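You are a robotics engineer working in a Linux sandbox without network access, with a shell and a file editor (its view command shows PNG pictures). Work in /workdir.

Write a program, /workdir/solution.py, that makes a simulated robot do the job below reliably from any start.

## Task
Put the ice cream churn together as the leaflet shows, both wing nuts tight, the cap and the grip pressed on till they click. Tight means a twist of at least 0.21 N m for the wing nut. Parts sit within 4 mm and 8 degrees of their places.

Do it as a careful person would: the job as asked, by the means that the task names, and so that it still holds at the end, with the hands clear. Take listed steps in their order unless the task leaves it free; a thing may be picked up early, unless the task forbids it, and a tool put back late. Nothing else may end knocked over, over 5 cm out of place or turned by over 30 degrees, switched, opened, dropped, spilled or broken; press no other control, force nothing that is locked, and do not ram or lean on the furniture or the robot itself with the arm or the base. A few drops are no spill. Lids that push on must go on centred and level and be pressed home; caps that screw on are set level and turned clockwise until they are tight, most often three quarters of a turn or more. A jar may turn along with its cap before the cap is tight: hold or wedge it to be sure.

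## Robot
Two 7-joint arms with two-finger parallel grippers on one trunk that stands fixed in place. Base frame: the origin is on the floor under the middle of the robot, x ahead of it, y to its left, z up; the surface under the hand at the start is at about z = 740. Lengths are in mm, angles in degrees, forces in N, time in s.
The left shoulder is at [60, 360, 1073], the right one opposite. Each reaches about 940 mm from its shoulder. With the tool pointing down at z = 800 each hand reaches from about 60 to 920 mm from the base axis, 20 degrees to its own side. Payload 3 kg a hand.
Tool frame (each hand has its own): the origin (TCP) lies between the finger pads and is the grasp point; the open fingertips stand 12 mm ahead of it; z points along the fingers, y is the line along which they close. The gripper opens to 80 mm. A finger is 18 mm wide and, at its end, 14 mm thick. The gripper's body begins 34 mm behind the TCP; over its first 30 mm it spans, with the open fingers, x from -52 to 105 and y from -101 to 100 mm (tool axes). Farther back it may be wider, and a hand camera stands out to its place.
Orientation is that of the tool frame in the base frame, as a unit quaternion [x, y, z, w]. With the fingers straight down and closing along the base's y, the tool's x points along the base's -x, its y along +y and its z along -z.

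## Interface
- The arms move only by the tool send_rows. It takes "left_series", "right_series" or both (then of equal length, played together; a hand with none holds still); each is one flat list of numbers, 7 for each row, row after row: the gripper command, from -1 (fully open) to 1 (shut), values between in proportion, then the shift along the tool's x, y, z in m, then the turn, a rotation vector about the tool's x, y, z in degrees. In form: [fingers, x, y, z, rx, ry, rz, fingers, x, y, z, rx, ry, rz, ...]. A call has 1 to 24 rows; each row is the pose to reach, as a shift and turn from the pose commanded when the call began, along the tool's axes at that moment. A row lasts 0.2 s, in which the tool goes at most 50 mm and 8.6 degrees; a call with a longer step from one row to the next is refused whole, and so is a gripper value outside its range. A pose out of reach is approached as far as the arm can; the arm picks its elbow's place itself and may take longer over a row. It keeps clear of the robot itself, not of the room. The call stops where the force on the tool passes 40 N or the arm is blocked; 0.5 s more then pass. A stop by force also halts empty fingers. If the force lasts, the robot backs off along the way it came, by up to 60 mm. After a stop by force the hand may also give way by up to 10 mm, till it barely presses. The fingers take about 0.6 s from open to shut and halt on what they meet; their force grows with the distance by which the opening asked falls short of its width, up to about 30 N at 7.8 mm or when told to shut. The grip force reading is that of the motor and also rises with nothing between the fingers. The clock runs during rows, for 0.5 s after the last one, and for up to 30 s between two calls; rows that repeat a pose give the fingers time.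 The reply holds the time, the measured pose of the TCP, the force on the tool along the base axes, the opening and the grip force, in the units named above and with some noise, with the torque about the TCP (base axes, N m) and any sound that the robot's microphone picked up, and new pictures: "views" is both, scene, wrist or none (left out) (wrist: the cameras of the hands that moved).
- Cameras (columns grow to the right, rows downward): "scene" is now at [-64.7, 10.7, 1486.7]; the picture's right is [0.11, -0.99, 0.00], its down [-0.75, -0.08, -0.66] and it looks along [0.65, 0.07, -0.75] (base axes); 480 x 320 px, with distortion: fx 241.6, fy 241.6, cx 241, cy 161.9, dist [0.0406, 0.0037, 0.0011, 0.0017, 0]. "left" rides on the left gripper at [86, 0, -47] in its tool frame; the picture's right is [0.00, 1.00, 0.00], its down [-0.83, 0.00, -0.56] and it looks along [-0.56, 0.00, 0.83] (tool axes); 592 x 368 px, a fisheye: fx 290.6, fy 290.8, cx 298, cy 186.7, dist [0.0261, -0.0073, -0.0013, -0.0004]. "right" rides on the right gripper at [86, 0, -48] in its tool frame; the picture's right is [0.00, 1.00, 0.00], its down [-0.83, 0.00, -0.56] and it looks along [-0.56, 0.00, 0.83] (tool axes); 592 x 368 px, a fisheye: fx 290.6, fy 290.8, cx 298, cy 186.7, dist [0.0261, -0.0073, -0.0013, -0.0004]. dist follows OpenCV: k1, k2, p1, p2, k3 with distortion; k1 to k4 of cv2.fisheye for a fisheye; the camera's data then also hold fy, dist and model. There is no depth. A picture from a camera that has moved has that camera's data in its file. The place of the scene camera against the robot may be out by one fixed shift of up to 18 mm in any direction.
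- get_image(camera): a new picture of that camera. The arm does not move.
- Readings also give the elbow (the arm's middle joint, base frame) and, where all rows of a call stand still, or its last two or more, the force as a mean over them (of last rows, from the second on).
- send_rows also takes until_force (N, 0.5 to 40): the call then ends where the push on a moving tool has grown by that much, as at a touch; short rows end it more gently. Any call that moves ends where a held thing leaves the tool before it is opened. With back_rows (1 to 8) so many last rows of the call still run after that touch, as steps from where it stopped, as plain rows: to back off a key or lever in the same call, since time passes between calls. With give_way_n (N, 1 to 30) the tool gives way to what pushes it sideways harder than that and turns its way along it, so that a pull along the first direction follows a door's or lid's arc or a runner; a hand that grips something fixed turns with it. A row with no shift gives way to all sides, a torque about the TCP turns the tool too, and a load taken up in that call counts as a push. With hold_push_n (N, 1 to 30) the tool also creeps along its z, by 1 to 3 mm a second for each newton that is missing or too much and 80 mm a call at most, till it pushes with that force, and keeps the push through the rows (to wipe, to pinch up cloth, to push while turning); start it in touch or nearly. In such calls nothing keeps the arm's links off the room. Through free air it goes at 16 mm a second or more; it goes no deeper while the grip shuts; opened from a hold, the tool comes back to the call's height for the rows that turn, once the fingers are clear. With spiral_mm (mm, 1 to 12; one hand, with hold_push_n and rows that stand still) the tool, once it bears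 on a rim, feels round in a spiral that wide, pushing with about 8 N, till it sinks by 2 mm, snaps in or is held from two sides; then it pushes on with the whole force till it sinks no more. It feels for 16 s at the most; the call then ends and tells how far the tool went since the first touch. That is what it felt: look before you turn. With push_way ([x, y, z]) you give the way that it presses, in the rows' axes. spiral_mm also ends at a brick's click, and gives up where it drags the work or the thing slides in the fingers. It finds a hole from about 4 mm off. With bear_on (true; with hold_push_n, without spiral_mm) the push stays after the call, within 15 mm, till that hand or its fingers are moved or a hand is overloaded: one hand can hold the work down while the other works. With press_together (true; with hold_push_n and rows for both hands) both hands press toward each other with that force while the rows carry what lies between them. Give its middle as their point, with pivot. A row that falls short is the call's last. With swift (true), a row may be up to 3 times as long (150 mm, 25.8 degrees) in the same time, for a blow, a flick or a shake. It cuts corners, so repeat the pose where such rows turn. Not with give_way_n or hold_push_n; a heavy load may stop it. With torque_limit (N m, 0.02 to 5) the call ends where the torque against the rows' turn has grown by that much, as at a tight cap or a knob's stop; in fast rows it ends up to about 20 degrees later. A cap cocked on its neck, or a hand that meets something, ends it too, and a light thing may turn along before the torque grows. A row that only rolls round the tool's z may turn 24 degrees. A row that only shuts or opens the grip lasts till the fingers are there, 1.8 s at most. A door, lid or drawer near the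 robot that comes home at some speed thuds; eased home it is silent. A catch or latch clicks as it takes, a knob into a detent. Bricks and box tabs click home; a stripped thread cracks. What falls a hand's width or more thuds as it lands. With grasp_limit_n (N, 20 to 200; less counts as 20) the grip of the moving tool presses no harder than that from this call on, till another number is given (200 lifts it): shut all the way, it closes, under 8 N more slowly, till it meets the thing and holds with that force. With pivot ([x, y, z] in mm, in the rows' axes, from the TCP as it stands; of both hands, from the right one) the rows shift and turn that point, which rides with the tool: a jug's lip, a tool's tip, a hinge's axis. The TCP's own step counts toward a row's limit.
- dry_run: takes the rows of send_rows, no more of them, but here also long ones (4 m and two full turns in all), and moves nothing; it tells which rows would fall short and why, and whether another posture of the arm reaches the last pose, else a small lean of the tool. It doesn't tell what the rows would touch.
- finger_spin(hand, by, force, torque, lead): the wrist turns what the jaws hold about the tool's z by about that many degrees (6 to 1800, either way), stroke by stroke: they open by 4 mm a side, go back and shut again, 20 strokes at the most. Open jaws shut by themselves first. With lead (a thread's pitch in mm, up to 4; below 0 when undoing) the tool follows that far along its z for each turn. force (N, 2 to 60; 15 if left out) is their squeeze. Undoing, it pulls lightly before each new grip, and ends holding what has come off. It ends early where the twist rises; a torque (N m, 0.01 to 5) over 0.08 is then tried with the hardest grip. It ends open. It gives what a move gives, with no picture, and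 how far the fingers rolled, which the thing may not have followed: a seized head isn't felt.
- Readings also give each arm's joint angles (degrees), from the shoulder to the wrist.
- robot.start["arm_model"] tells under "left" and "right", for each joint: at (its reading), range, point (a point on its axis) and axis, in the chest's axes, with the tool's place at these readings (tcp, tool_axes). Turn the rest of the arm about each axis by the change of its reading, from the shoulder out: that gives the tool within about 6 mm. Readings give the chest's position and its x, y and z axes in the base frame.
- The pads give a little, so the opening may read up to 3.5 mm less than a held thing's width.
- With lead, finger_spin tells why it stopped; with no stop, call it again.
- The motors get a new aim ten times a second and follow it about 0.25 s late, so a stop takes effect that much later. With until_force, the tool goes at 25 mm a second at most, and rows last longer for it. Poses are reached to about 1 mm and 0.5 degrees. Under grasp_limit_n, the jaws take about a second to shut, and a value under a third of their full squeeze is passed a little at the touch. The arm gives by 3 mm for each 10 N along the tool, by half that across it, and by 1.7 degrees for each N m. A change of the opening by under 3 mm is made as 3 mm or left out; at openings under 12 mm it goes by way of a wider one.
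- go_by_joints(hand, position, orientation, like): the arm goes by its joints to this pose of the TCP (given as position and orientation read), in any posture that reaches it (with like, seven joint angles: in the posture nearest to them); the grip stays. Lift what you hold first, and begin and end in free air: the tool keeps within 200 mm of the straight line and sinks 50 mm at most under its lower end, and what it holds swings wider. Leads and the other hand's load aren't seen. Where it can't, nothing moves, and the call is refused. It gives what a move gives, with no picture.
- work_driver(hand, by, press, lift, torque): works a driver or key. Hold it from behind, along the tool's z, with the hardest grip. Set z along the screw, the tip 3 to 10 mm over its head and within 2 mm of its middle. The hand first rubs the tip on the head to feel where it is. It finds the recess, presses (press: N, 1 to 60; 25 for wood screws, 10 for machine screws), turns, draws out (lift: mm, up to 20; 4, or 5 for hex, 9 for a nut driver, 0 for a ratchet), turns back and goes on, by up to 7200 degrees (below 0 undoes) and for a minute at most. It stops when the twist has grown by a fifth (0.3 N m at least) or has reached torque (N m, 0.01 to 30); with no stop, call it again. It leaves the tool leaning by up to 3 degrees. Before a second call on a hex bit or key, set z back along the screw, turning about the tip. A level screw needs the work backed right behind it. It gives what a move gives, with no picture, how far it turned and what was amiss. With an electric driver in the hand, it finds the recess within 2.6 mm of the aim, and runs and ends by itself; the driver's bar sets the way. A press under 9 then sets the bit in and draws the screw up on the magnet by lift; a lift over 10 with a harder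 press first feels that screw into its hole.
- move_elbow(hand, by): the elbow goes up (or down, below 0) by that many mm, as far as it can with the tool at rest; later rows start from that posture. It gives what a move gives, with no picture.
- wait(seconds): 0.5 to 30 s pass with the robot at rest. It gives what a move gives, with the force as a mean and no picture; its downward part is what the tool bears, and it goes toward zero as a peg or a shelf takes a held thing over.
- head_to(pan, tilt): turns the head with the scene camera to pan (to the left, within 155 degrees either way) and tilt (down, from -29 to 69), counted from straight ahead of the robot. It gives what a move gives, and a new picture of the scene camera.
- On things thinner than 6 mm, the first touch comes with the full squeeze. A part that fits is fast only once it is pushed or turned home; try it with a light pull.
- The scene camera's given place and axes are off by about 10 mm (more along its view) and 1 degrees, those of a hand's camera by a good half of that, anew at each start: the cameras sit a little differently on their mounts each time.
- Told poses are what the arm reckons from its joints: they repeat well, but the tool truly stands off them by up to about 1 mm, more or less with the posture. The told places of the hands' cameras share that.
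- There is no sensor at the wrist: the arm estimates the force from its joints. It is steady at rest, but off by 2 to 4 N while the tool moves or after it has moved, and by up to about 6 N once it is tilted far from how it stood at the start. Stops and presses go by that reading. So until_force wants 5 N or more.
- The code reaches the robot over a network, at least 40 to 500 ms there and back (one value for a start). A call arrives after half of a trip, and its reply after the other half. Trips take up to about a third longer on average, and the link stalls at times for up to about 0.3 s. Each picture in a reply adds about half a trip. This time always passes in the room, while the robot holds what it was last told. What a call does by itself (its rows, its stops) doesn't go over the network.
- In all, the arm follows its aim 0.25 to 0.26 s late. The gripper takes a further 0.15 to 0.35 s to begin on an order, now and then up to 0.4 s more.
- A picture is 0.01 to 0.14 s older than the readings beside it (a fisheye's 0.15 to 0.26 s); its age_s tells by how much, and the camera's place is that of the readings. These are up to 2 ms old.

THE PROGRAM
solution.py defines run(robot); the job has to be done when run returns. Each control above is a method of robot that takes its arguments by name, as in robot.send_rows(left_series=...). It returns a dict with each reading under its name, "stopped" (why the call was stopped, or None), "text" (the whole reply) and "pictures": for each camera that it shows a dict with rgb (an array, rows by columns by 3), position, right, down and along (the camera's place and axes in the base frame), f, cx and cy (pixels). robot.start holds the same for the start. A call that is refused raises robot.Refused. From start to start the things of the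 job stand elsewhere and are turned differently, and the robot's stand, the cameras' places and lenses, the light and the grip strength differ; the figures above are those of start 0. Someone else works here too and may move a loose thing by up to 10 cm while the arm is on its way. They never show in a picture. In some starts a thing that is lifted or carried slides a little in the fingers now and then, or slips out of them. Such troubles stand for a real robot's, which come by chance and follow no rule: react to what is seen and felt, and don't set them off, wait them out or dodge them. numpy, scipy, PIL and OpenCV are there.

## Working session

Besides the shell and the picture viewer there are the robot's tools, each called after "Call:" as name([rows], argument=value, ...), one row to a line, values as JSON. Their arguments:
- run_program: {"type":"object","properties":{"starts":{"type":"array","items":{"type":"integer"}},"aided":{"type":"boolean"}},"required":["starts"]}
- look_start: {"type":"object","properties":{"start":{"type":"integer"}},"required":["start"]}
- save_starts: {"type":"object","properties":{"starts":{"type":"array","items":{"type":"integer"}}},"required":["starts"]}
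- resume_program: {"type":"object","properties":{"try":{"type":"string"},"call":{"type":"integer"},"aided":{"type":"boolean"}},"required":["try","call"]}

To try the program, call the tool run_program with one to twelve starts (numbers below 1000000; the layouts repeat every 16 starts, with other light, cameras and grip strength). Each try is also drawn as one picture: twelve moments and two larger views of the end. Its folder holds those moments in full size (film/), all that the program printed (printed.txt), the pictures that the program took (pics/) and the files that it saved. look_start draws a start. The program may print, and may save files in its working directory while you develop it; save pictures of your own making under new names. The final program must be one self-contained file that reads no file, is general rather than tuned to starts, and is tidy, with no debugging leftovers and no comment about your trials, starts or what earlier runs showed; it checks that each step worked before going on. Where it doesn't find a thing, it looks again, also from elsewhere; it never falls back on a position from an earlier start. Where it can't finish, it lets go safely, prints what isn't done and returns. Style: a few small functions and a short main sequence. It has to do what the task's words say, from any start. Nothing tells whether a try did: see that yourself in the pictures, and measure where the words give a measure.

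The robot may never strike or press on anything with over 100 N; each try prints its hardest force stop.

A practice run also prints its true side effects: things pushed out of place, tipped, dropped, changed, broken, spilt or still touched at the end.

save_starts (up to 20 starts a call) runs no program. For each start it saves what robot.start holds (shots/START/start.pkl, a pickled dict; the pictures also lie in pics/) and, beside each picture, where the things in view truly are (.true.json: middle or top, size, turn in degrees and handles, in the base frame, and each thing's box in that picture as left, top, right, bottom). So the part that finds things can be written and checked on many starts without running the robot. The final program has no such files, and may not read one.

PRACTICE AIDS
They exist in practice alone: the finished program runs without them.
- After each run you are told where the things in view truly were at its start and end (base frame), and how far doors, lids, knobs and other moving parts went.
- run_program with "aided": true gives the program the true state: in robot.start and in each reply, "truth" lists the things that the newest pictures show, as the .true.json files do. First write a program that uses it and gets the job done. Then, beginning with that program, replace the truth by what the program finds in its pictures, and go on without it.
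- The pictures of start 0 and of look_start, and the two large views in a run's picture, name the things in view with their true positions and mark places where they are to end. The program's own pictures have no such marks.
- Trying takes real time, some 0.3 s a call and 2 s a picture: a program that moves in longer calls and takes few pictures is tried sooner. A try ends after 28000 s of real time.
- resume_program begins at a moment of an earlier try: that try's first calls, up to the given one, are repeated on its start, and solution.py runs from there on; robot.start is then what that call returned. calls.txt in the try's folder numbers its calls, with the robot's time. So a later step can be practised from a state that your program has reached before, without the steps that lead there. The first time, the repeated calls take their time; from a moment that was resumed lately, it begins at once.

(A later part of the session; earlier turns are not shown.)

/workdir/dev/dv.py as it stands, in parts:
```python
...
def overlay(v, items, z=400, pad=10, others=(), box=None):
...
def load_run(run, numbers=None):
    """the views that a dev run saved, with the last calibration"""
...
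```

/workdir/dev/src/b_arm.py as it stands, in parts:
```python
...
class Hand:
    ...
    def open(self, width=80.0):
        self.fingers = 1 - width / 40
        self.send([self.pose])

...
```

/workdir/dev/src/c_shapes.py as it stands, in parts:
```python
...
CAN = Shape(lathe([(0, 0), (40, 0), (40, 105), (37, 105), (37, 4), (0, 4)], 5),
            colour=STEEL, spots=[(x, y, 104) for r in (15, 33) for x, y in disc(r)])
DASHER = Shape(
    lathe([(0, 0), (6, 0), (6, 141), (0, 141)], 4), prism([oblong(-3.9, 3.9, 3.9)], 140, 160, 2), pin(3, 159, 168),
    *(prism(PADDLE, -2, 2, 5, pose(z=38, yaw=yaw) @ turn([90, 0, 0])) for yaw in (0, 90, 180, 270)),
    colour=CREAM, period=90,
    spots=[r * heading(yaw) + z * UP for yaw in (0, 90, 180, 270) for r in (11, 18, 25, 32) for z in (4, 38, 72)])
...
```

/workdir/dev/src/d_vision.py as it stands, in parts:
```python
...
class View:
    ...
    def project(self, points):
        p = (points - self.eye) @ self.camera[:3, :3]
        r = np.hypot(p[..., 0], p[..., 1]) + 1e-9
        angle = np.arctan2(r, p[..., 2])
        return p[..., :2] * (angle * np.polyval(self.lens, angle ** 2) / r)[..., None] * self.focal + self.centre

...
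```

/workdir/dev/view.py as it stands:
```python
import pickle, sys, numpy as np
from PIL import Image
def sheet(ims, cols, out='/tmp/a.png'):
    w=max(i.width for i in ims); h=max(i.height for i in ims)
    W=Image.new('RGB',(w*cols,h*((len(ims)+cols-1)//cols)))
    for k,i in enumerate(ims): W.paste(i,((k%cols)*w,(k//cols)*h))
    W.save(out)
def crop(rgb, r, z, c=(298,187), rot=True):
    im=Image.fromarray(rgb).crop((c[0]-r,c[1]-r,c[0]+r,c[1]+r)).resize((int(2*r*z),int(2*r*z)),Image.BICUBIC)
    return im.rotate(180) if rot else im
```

Call:
run_program(starts=[11,5])

```text
start 11: the program ran to its end; ended at 230 s after 73 calls; force stops 0; side effects: churn dasher is still touched; picture: runs/015_start11/film.png
truly, at the start (base frame, mm): churn tub middle [500.0, 122.0, 822.0], turned -4.0 degrees; cream can middle [585.0, 359.0, 792.0], turned -135.0 degrees; churn dasher middle [426.0, 281.0, 824.0], turned 160.0 degrees; can lid middle [419.0, 423.0, 752.0], turned -153.0 degrees; churn yoke middle [454.0, -241.0, 746.0], turned -142.0 degrees; bearing bush middle [513.0, -13.0, 750.0], turned -162.0 degrees; churn crank middle [672.0, -113.0, 759.0], turned 71.0 degrees; wing nut middle [604.0, -287.0, 746.0], turned 78.0 degrees; wing nut middle [680.0, 106.0, 746.0], turned 53.0 degrees; shaft cap middle [695.0, -41.0, 748.0], turned 49.0 degrees; crank grip middle [595.0, -97.0, 752.0], turned 167.0 degrees
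truly, at the end (base frame, mm): churn tub middle [500.0, 122.0, 822.0], turned -4.0 degrees; cream can middle [499.0, 109.0, 814.0], turned -166.0 degrees; churn dasher middle [500.0, 109.0, 932.0], turned 178.0 degrees; can lid middle [419.0, 423.0, 752.0], turned -153.0 degrees; churn yoke middle [454.0, -241.0, 746.0], turned -142.0 degrees; bearing bush middle [513.0, -13.0, 750.0], turned -162.0 degrees; churn crank middle [672.0, -113.0, 759.0], turned 71.0 degrees; wing nut middle [604.0, -287.0, 746.0], turned 78.0 degrees; wing nut middle [680.0, 106.0, 746.0], turned 53.0 degrees; shaft cap middle [695.0, -41.0, 748.0], turned 49.0 degrees; crank grip middle [595.0, -97.0, 752.0], turned 167.0 degrees; leaflet middle [921.0, 79.0, 873.0], turned -87.0 degrees
the dasher did not go on

start 5: the program ran to its end; ended at 230 s after 75 calls; force stops 0; side effects: churn dasher is still touched; picture: runs/015_start5/film.png
truly, at the start (base frame, mm): churn tub middle [560.0, 68.0, 822.0], turned -88.0 degrees; cream can middle [748.0, 197.0, 792.0], turned -3.0 degrees; churn dasher middle [867.0, 331.0, 824.0], turned -150.0 degrees; can lid middle [490.0, 276.0, 752.0], turned 122.0 degrees; churn yoke middle [788.0, -437.0, 746.0], turned -12.0 degrees; bearing bush middle [787.0, -29.0, 750.0], turned 160.0 degrees; churn crank middle [761.0, -174.0, 759.0], turned 87.0 degrees; wing nut middle [704.0, 86.0, 746.0], turned 6.0 degrees; wing nut middle [544.0, -86.0, 746.0], turned 0.0 degrees; shaft cap middle [825.0, -256.0, 748.0], turned 11.0 degrees; crank grip middle [720.0, -274.0, 752.0], turned 37.0 degrees
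truly, at the end (base frame, mm): churn tub middle [560.0, 68.0, 822.0], turned -88.0 degrees; cream can middle [561.0, 69.0, 806.0], turned -64.0 degrees; churn dasher middle [562.0, 69.0, 861.0], turned -87.0 degrees; can lid middle [490.0, 276.0, 752.0], turned 122.0 degrees; churn yoke middle [788.0, -437.0, 746.0], turned -12.0 degrees; bearing bush middle [787.0, -29.0, 750.0], turned 160.0 degrees; churn crank middle [761.0, -174.0, 759.0], turned 87.0 degrees; wing nut middle [704.0, 86.0, 746.0], turned 6.0 degrees; wing nut middle [544.0, -86.0, 746.0], turned 0.0 degrees; shaft cap middle [825.0, -256.0, 748.0], turned 11.0 degrees; crank grip middle [720.0, -274.0, 752.0], turned 37.0 degrees; leaflet middle [957.0, 6.0, 873.0], turned -88.0 degrees
the dasher did not go on
```

```bash
cd /workdir; for s in 11 5; do echo == $s; cat runs/015_start$s/log.txt | cut -c1-230; done
```

```text
== 11
71 #29 v13 find -> None
71 #29 v13 CHECKPOINT survey real 69
99 #33 v14 find_again can -> True <585.1 359.7 738.9 y-1.1 l0.0>
107 #37 v16 approach can -> True <585.2 359.6 739.9 y-1.1 l0.0>
110 #40 v17 measure_load left -> 0.70 [-17.65, -38.0, 99.33, 1.77, -10.07, -14.92]
110 #40 v17 take can -> True w 4.10
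110 #40 v17 fetch can -> Tr(left yp[-49. -10.] w3 goal<499.2 121.4 754.0 y-34.1 l0.0>)
115 #42 v18 measure_load left -> 0.75 [-16.8, -37.96, 98.99, 1.7, -9.87, -14.93]
125 #46 v20 sight left tub -> 0.74 <500.1 123.0 740.0 y-4.5 l0.0>
129 #47 v20 descend left -> 1.82 [ 2.3 -1.3  2.5]
129 #47 v20 slide_on left -> None
132 #50 v21 SEEN can 0.82 <500.8 122.8 753.9 y-34.5 l0.2> off [ 0.7 -0.3 -0. ]
132 #50 v21 CHECKPOINT can4 real 124
147 #54 v22 find_again dasher -> True <425.4 280.7 738.8 y70.2 l0.0>
155 #58 v24 approach dasher -> True <425.4 280.6 739.3 y70.1 l0.0>
159 #61 v25 measure_load right -> 0.74 [-0.0, 0.42, 152.98, -0.01, 0.33, -0.63]
159 #61 v25 take dasher -> True w 10.50
159 #61 v25 fetch dasher -> Tr(right yp[86. -0.] w8 goal<500.1 123.0 758.0 y85.5 l0.0>)
164 #63 v26 measure_load right -> 0.79 [-0.35, 0.48, 152.81, 0.01, 0.23, -0.56]
170 #67 v28 sight right can -> 0.73 <499.8 120.5 753.7 y-33.8 l0.0>
170 #68 v28    > send_rows in row 17 (right hand): the force on the tool changed by as much as was asked  F [-0.5  0.   0.4] z 998.90
175 #68 v28 descend right -> 89.92 [-0.5  0.   0.4]
175 #69 v28    > send_rows  the right tool went since the first touch: [-0.2, -2.1, -0.2] F [0.4 1.6 6.6] z 998.50
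192 #70 v28    > send_rows in row 4 (right hand): the force on the tool changed by as much as was asked  F [1.4 1.  1.3] z 998.70
194 #70 v28 descend right -> 89.73 [1.4 1.  1.3]
194 #71 v28    > send_rows  the right tool went since the first touch: [0.3, 1.6, -0.7] F [-0.8  0.9  7.4] z 997.90
211 #72 v28    > send_rows in row 5 (right hand): the force on the tool changed by as much as was asked  F [0.5 2.2 1.2] z 997.80
213 #72 v28 descend right -> 88.82 [0.5 2.2 1.2]
213 #73 v28    > send_rows  the right tool went since the first touch: [0.1, 1.4, -0.7] F [-0.9  1.8  8. ] z 997.20
230 #73 v28 slide_on FAILED the dasher did not go on
== 5
74 #31 v13 find -> None
92 #33 v14 CHECKPOINT survey real 82
109 #37 v15 find_again can -> True <748.6 197.3 739.3 y2.0 l0.0>
117 #41 v17 approach can -> True <748.6 197.4 740.0 y2.0 l0.0>
121 #44 v18 measure_load left -> 0.70 [-0.29, -38.02, 99.87, -0.01, 0.02, -30.0]
121 #44 v18 take can -> True w 4.40
121 #44 v18 fetch can -> Tr(left yp[-88.  -0.] w3 goal<561.3 68.3 754.0 y-58.2 l0.0>)
127 #46 v19 measure_load left -> 0.73 [-0.32, -37.4, 99.87, -0.14, -0.08, -30.0]
137 #50 v21 sight left tub -> 0.79 <560.6 67.9 740.0 y-88.0 l0.0>
141 #51 v21 descend left -> 1.36 [ 2.1 -1.1  2. ]
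141 #51 v21 slide_on left -> None
145 #54 v22 SEEN can 0.88 <560.1 67.8 753.6 y-58.0 l0.1> off [-0.5 -0.1 -0.4]
145 #54 v22 CHECKPOINT can4 real 135
150 #56 v23 find_again dasher -> True <866.5 331.5 739.9 y31.0 l0.0>
159 #60 v25 approach dasher -> True <866.1 331.5 739.1 y30.4 l0.0>
163 #63 v26 measure_load left -> 0.66 [-27.29, -0.01, 152.53, -15.56, -0.18, 179.28]
163 #63 v26 take dasher -> True w 7.70
163 #63 v26 fetch dasher -> Tr(left yp[-88. -10.] w8 goal<560.6 67.9 758.0 y92.0 l0.0>)
169 #65 v27 measure_load left -> 0.81 [-27.18, 0.29, 152.58, -15.46, -0.05, 179.12]
176 #69 v29 sight left can -> 0.80 <560.3 67.8 753.7 y-57.7 l0.0>
176 #70 v29    > send_rows in row 7 (left hand): the force on the tool changed by as much as was asked  F [ 2.9 -0.7 -0.6] z 1013.30
179 #70 v29 descend left -> 102.12 [ 2.9 -0.7 -0.6]
179 #71 v29    > send_rows  the left tool went since the first touch: [0.9, -1.3, -0.7] F [2.9 1.6 4.3] z 1012.40
197 #72 v29    > send_rows in row 4 (left hand): the force on the tool changed by as much as was asked  F [3.  0.5 0. ] z 1012.60
198 #72 v29 descend left -> 101.43 [3.  0.5 0. ]
198 #73 v29    > send_rows  the left tool went since the first touch: [2.0, 0.6, -0.7] F [ 0.  -0.2  5.7] z 1012.10
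216 #74 v29    > send_rows in row 4 (left hand): the force on the tool changed by as much as was asked  F [ 0.6 -0.1 -2.8] z 1011.40
217 #74 v29 descend left -> 100.23 [ 0.6 -0.1 -2.8]
230 #75 v29 slide_on FAILED the dasher did not go on
```

```bash
cd /workdir/dev; cat > t_x.py <<'EOF'
from dv import *
ims=[]
for run,ks in (('015_start11',(26,27,28)),('015_start5',(27,28,29)),('012_start7',(26,27,28))):
    V,H,b=load_run(run,ks)
    for k in ks: v=V[k]; print(run,k,'dasher',v.poses[9][:3,3],v.poses[9][:2,2]*57.3,'can',v.poses[4][:3,3])
    v=V[ks[-1]]; c=v.project(v.poses[9][None,:3,3])[0].astype(int); box=np.r_[c-[85,85],c+[85,85]].clip(0)
    ims.append(overlay(v,[(DASHER,v.poses[9]),(CAN,v.poses[4])],520,box=box))
sheet(ims,3)
EOF
python3 t_x.py; python3 -c "
from PIL import Image
import glob
a=Image.open('/tmp/a.png'); f=sorted(glob.glob('/workdir/runs/015_start11/film/*'))[-1]; b=Image.open('/workdir/runs/015_start11/film.png').crop((0,600,1280,1000))
W=Image.new('RGB',(a.width,a.height+400));W.paste(a,(0,0));W.paste(b,(0,a.height));W.save('/tmp/a.png')"
```

```text
015_start11 26 dasher [500.94 123.14 917.43] [ 0.02 -0.16] can [500.13 123.04 754.  ]
015_start11 27 dasher [500.09 121.18 888.1 ] [-0.01 -0.25] can [499.72 120.45 754.01]
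015_start11 28 dasher [499.88 120.07 862.69] [-0.15  0.24] can [499.76 120.39 753.69]
015_start5 27 dasher [561.66  65.59 918.35] [-0.02  0.27] can [560.6   67.86 753.97]
015_start5 28 dasher [561.45  69.16 887.13] [-0.22 -0.44] can [560.5   67.52 753.45]
015_start5 29 dasher [558.86  67.14 862.62] [0.37 0.05] can [560.17  67.73 753.53]
012_start7 26 dasher [559.31 122.36 918.9 ] [-0.14  0.07] can [559.71 121.89 754.78]
012_start7 27 dasher [560.57 122.78 889.63] [-0.04 -0.14] can [560.44 122.53 755.15]
012_start7 28 dasher [560.8  121.47 863.84] [-0.05  0.35] can [560.23 122.2  754.76]
```

View /tmp/a.png

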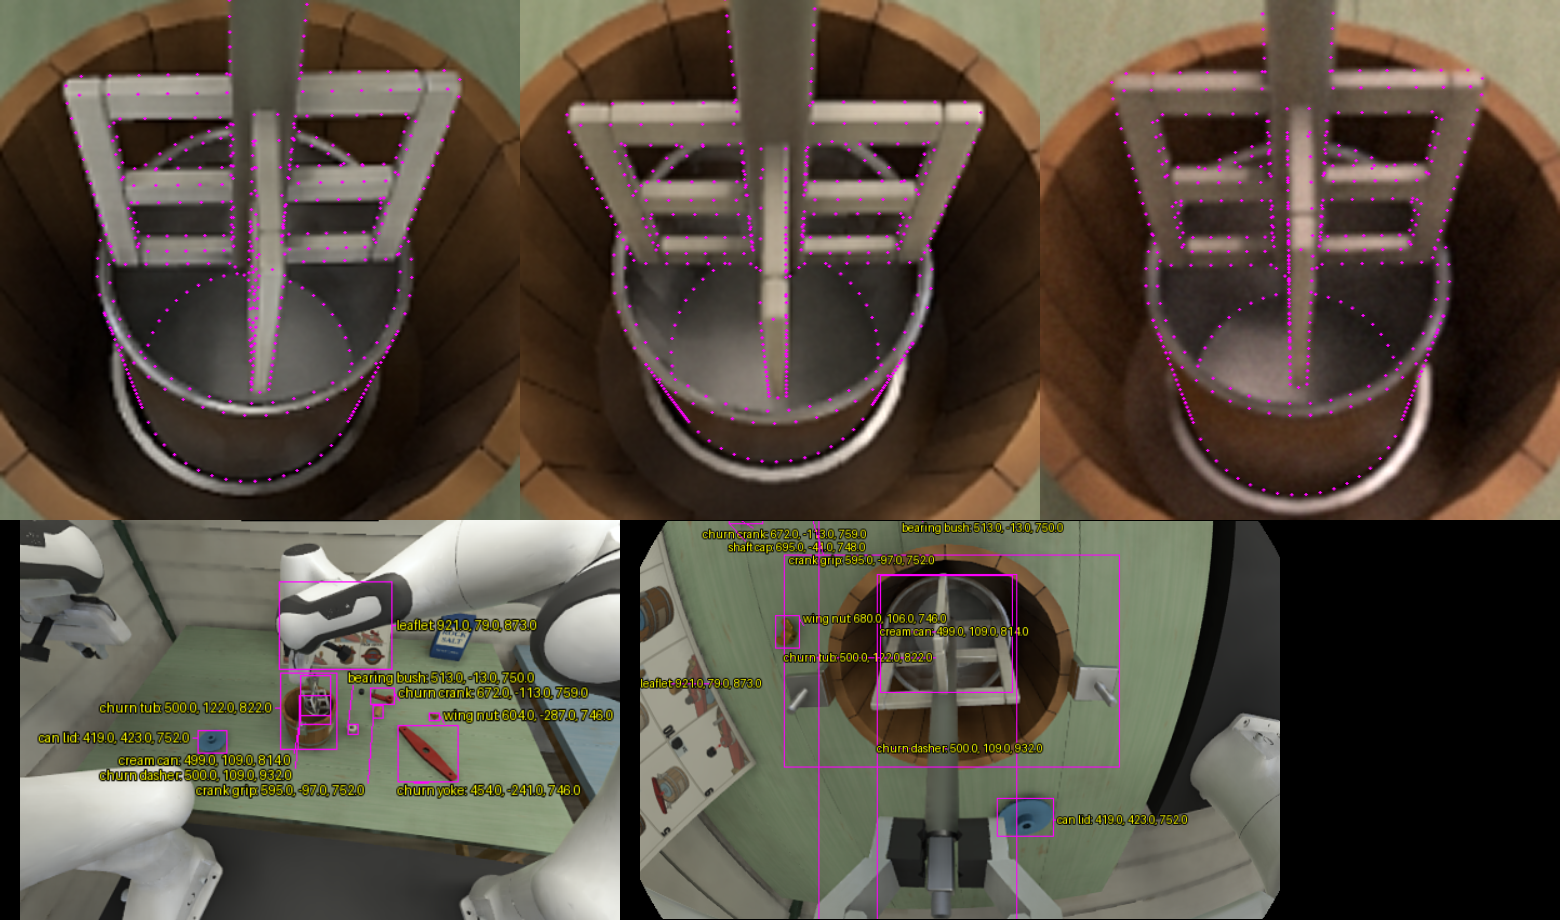

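```bash
cd /workdir/dev; wc -l src/*.py z_log.py e11.py; cat src/a_geometry.py src/b_arm.py
```

```text
   98 src/a_geometry.py
  146 src/b_arm.py
  179 src/c_shapes.py
  234 src/d_vision.py
  103 src/e_find.py
  158 src/f_bench.py
  105 src/g_plan.py
   80 src/h_look.py
  117 src/i_handle.py
   58 src/j_job.py
   67 z_log.py
   47 e11.py
 1392 total
"""Puts the ice cream churn together as its leaflet shows.

Each part is found with the hand cameras, measured by fitting a model of its edges, measured again
in the fingers, and lowered onto a seat that was measured with the same camera.
Lengths are in mm, angles in degrees, forces in N. A pose is a 4 x 4 matrix.
"""
import collections
import itertools
import math

import cv2
import numpy as np
from scipy.spatial.distance import cdist
from scipy.spatial.transform import Rotation

TABLE = 740.0
UP = np.array([0.0, 0.0, 1.0])


class Failed(Exception):
    """A step did not work."""


class Dropped(Failed):
    """A part left the fingers."""


# ---------------------------------------------------------------- poses

def pose(x=0.0, y=0.0, z=0.0, yaw=0.0):
    c, s = math.cos(math.radians(yaw)), math.sin(math.radians(yaw))
    return np.array([[c, -s, 0, x], [s, c, 0, y], [0, 0, 1, z], [0, 0, 0, 1.0]])


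def turn(vector):
    """A rotation about the origin, from a rotation vector in degrees."""
    T = np.eye(4)
    T[:3, :3] = cv2.Rodrigues(np.radians(np.asarray(vector, float)))[0]
    return T


def turn_of(T):
    return Rotation.from_matrix(T[:3, :3]).as_rotvec(degrees=True)


def inverse(T):
    out = np.eye(4)
    out[:3, :3] = T[:3, :3].T
    out[:3, 3] = -T[:3, :3].T @ T[:3, 3]
    return out


def apply(T, points):
    return np.asarray(points, float) @ T[:3, :3].T + T[:3, 3]


def raised(T, dz):
    return pose(z=dz) @ T


def tool_at(x, y, z, yaw=0.0, pitch=0.0):
    """The tool pointing down. At yaw 0 its camera is on the robot's side; pitch lowers the camera."""
    return pose(x, y, z, yaw) @ turn([0, 180 - pitch, 0])


def yaw_pitch(T):
    """The yaw and pitch of a tool pose."""
    yaw = math.degrees(math.atan2(-T[0, 1], T[1, 1]))
    return yaw, math.degrees(math.atan2(T[:3, 2] @ heading(yaw), -T[2, 2]))


def heading(yaw):
    return pose(yaw=yaw)[:3, 0]


def bearing(v):
    return math.degrees(math.atan2(v[1], v[0]))


def wrap(angle, period=360.0):
    return (angle + period / 2) % period - period / 2


def lean(T):
    """The angle between a pose's z and the vertical."""
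    return math.degrees(math.acos(np.clip(T[2, 2], -1, 1)))


def level(T):
    """A pose set upright."""
    return pose(*T[:3, 3], bearing(T[:3, 0]))


def apart(A, B):
    """The horizontal distance between two poses."""
    return float(np.hypot(*(A[:2, 3] - B[:2, 3])))


# ---------------------------------------------------------------- the arms

class Chain:
    """The joints of one arm."""

    def __init__(self, start, side):
        model = start["arm_model"][side]
        chest = np.array(start["chest position"])
        self.at = np.array(model["at"])
        self.low, self.high = np.array(model["range"]).T
        self.points = np.array(model["point"]) + chest
        self.axes = np.array([a / np.linalg.norm(a) for a in np.array(model["axis"])])
        self.tool = np.eye(4)
        self.tool[:3, :3] = Rotation.from_matrix(np.array(model["tool_axes"]).T).as_matrix()
        self.tool[:3, 3] = np.array(model["tcp"]) + chest
        self.shoulder = self.points[0]
        self.sign = 1 if side == "left" else -1

    def forward(self, q):
        """The tool's pose, and each joint's point and axis."""
        R, t = np.eye(3), np.zeros(3)
        points, axes = np.empty((7, 3)), np.empty((7, 3))
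        for i, angle in enumerate(np.radians(q - self.at)):
            points[i], axes[i] = R @ self.points[i] + t, R @ self.axes[i]
            R = R @ cv2.Rodrigues(self.axes[i] * angle)[0]
            t = points[i] - R @ self.points[i]
        T = np.eye(4)
        T[:3, :3], T[:3, 3] = R, t
        return T @ self.tool, points, axes

    def twist(self, T):
        """The tool's yaw against the arm's plane, counted the way the last joint can get there."""
        yaw = self.sign * (yaw_pitch(T)[0] - bearing(T[:3, 3] - self.shoulder))
        return wrap(yaw + 45) - 45

    def yaw(self, T):
        return self.sign * self.twist(T) + bearing(T[:3, 3] - self.shoulder)

    def solve(self, T):
        """Joint angles with the elbow up for a tool pose, or None."""
        azimuth = bearing(T[:3, 3] - self.shoulder)
        q = np.array([-self.sign * azimuth, 25, 0, 110, 0, 45, self.twist(T)])
        middle, half = (self.high + self.low) / 2, (self.high - self.low) / 2
        for _ in range(30):
            now, points, axes = self.forward(q)
            error = np.r_[(T[:3, 3] - now[:3, 3]) / 300, cv2.Rodrigues(T[:3, :3] @ now[:3, :3].T)[0].ravel()]
            size = np.linalg.norm(error)
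            if size < 0.003:
                return q
            J = np.r_[np.cross(axes, now[:3, 3] - points).T / 300, axes.T]
            ease = np.maximum(1 - ((q - middle) / half) ** 6, 0.02) * [1, 1, 0.3, 1, 1, 1, 1]
            step = ease * (J.T @ np.linalg.solve((J * ease) @ J.T + 1e-3 * np.eye(6), error * min(1, 0.4 / size)))
            q = np.clip(q + np.degrees(step), self.low, self.high)
        return None

    def slack(self, q):
        """How many degrees the posture keeps from a joint's end, a stretched elbow and a stretched wrist."""
        return float(min((q - self.low).min(), (self.high - q).min(), q[3] - 30, q[5] - 14))

    def balls(self, q):
        """Centres of balls, 62 mm in radius, that cover the wrist and the forearm."""
        T, points, axes = self.forward(q)
        fore = points[4] + np.linspace(0, 0.7, 5)[:, None] * (points[3] - points[4])
        return np.r_[fore, [points[4] + s * 40 * axes[5] for s in (-1, 1)], apply(T, [[0, 0, -165], [0, 0, -230]])]


class Hand:
    """One arm with its gripper and camera."""

    def __init__(self, robot, side):
        self.robot, self.side = robot, side
        self.chain = Chain(robot.start, side)
        self.mount, self.table_tint = np.zeros(6), None
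        self.load, self.grasp, self.held_width = None, None, 0.0
        self.read(robot.start)
        self.fingers = float(np.clip(1 - self.width / 40, -1, 1))

    def read(self, reply):
        self.reply = reply
        self.pose = np.eye(4)
        self.pose[:3, :3] = Rotation.from_quat(reply[self.side + "_orientation"]).as_matrix()
        self.pose[:3, 3] = reply[self.side + "_position"]
        self.force = np.array(reply[self.side + "_contact_force"], float)
        self.width = reply[self.side + "_grip_width"]
        self.joints = np.array(reply[self.side + "_joint angles"], float)
        self.torque = np.array(reply[self.side + "_torque"], float)
        if self.load and ("left the tool" in (reply["stopped"] or "") or self.width < self.held_width - 6):
            part, self.load = self.load, None
            part.pose = None
            raise Dropped(f"the {part.name} slipped out of the fingers")
        if self.load:
            self.load.pose = self.pose @ self.grasp
        return reply

    def hold(self, part, grasp):
        """Notes what is in the fingers, and its pose in the tool frame."""
        self.load, self.grasp, self.held_width = part, grasp, self.width
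        if part:
            part.pose = self.pose @ grasp

    def series(self, poses):
        rows = []
        for T in poses:
            step = inverse(self.pose) @ T
            rows += [self.fingers, *(step[:3, 3] / 1000), *turn_of(step)]
        return {self.side + "_series": [float(v) for v in rows]}

    def send(self, poses, **options):
        """One call with a row for each pose. Returns why it stopped, or None."""
        return self.read(self.robot.send_rows(**self.series(poses), **options))["stopped"]

    def follow(self, waypoints, step=40.0, angle=7.5, **options):
        """Goes through the waypoints in straight lines. Returns why it stopped, or None."""
        while waypoints:
            rows = []
            for A, B in zip([self.pose] + waypoints[:-1], waypoints):
                shift, rotation = B[:3, 3] - A[:3, 3], turn_of(inverse(A) @ B)
                n = math.ceil(max(np.linalg.norm(shift) / step, np.linalg.norm(rotation) / angle, 0.1) - 0.01)
                rows += [pose(*(shift * k / n)) @ A @ turn(rotation * k / n) for k in range(1, n + 1)]
            count = min(24, int(170 / angle))
            stopped = self.send(rows[:count], **options)
            if stopped:
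                return stopped
            waypoints = rows[count:]
        return None

    def move(self, T, **options):
        return self.follow([T], **options)

    def unwind(self, T):
        """Goes to a pose by the joints, into the plain posture with the elbow up."""
        self.read(self.robot.go_by_joints(hand=self.side, position=T[:3, 3].tolist(), like=self.chain.solve(T).tolist(),
                                          orientation=Rotation.from_matrix(T[:3, :3]).as_quat().tolist()))

    def open(self, width=80.0):
        self.fingers = 1 - width / 40
        self.send([self.pose])

    def shut(self):
        self.open(0.0)

    def look(self):
        self.send([self.pose], views="wrist")
        return View(self.reply["pictures"][self.side], self)
```

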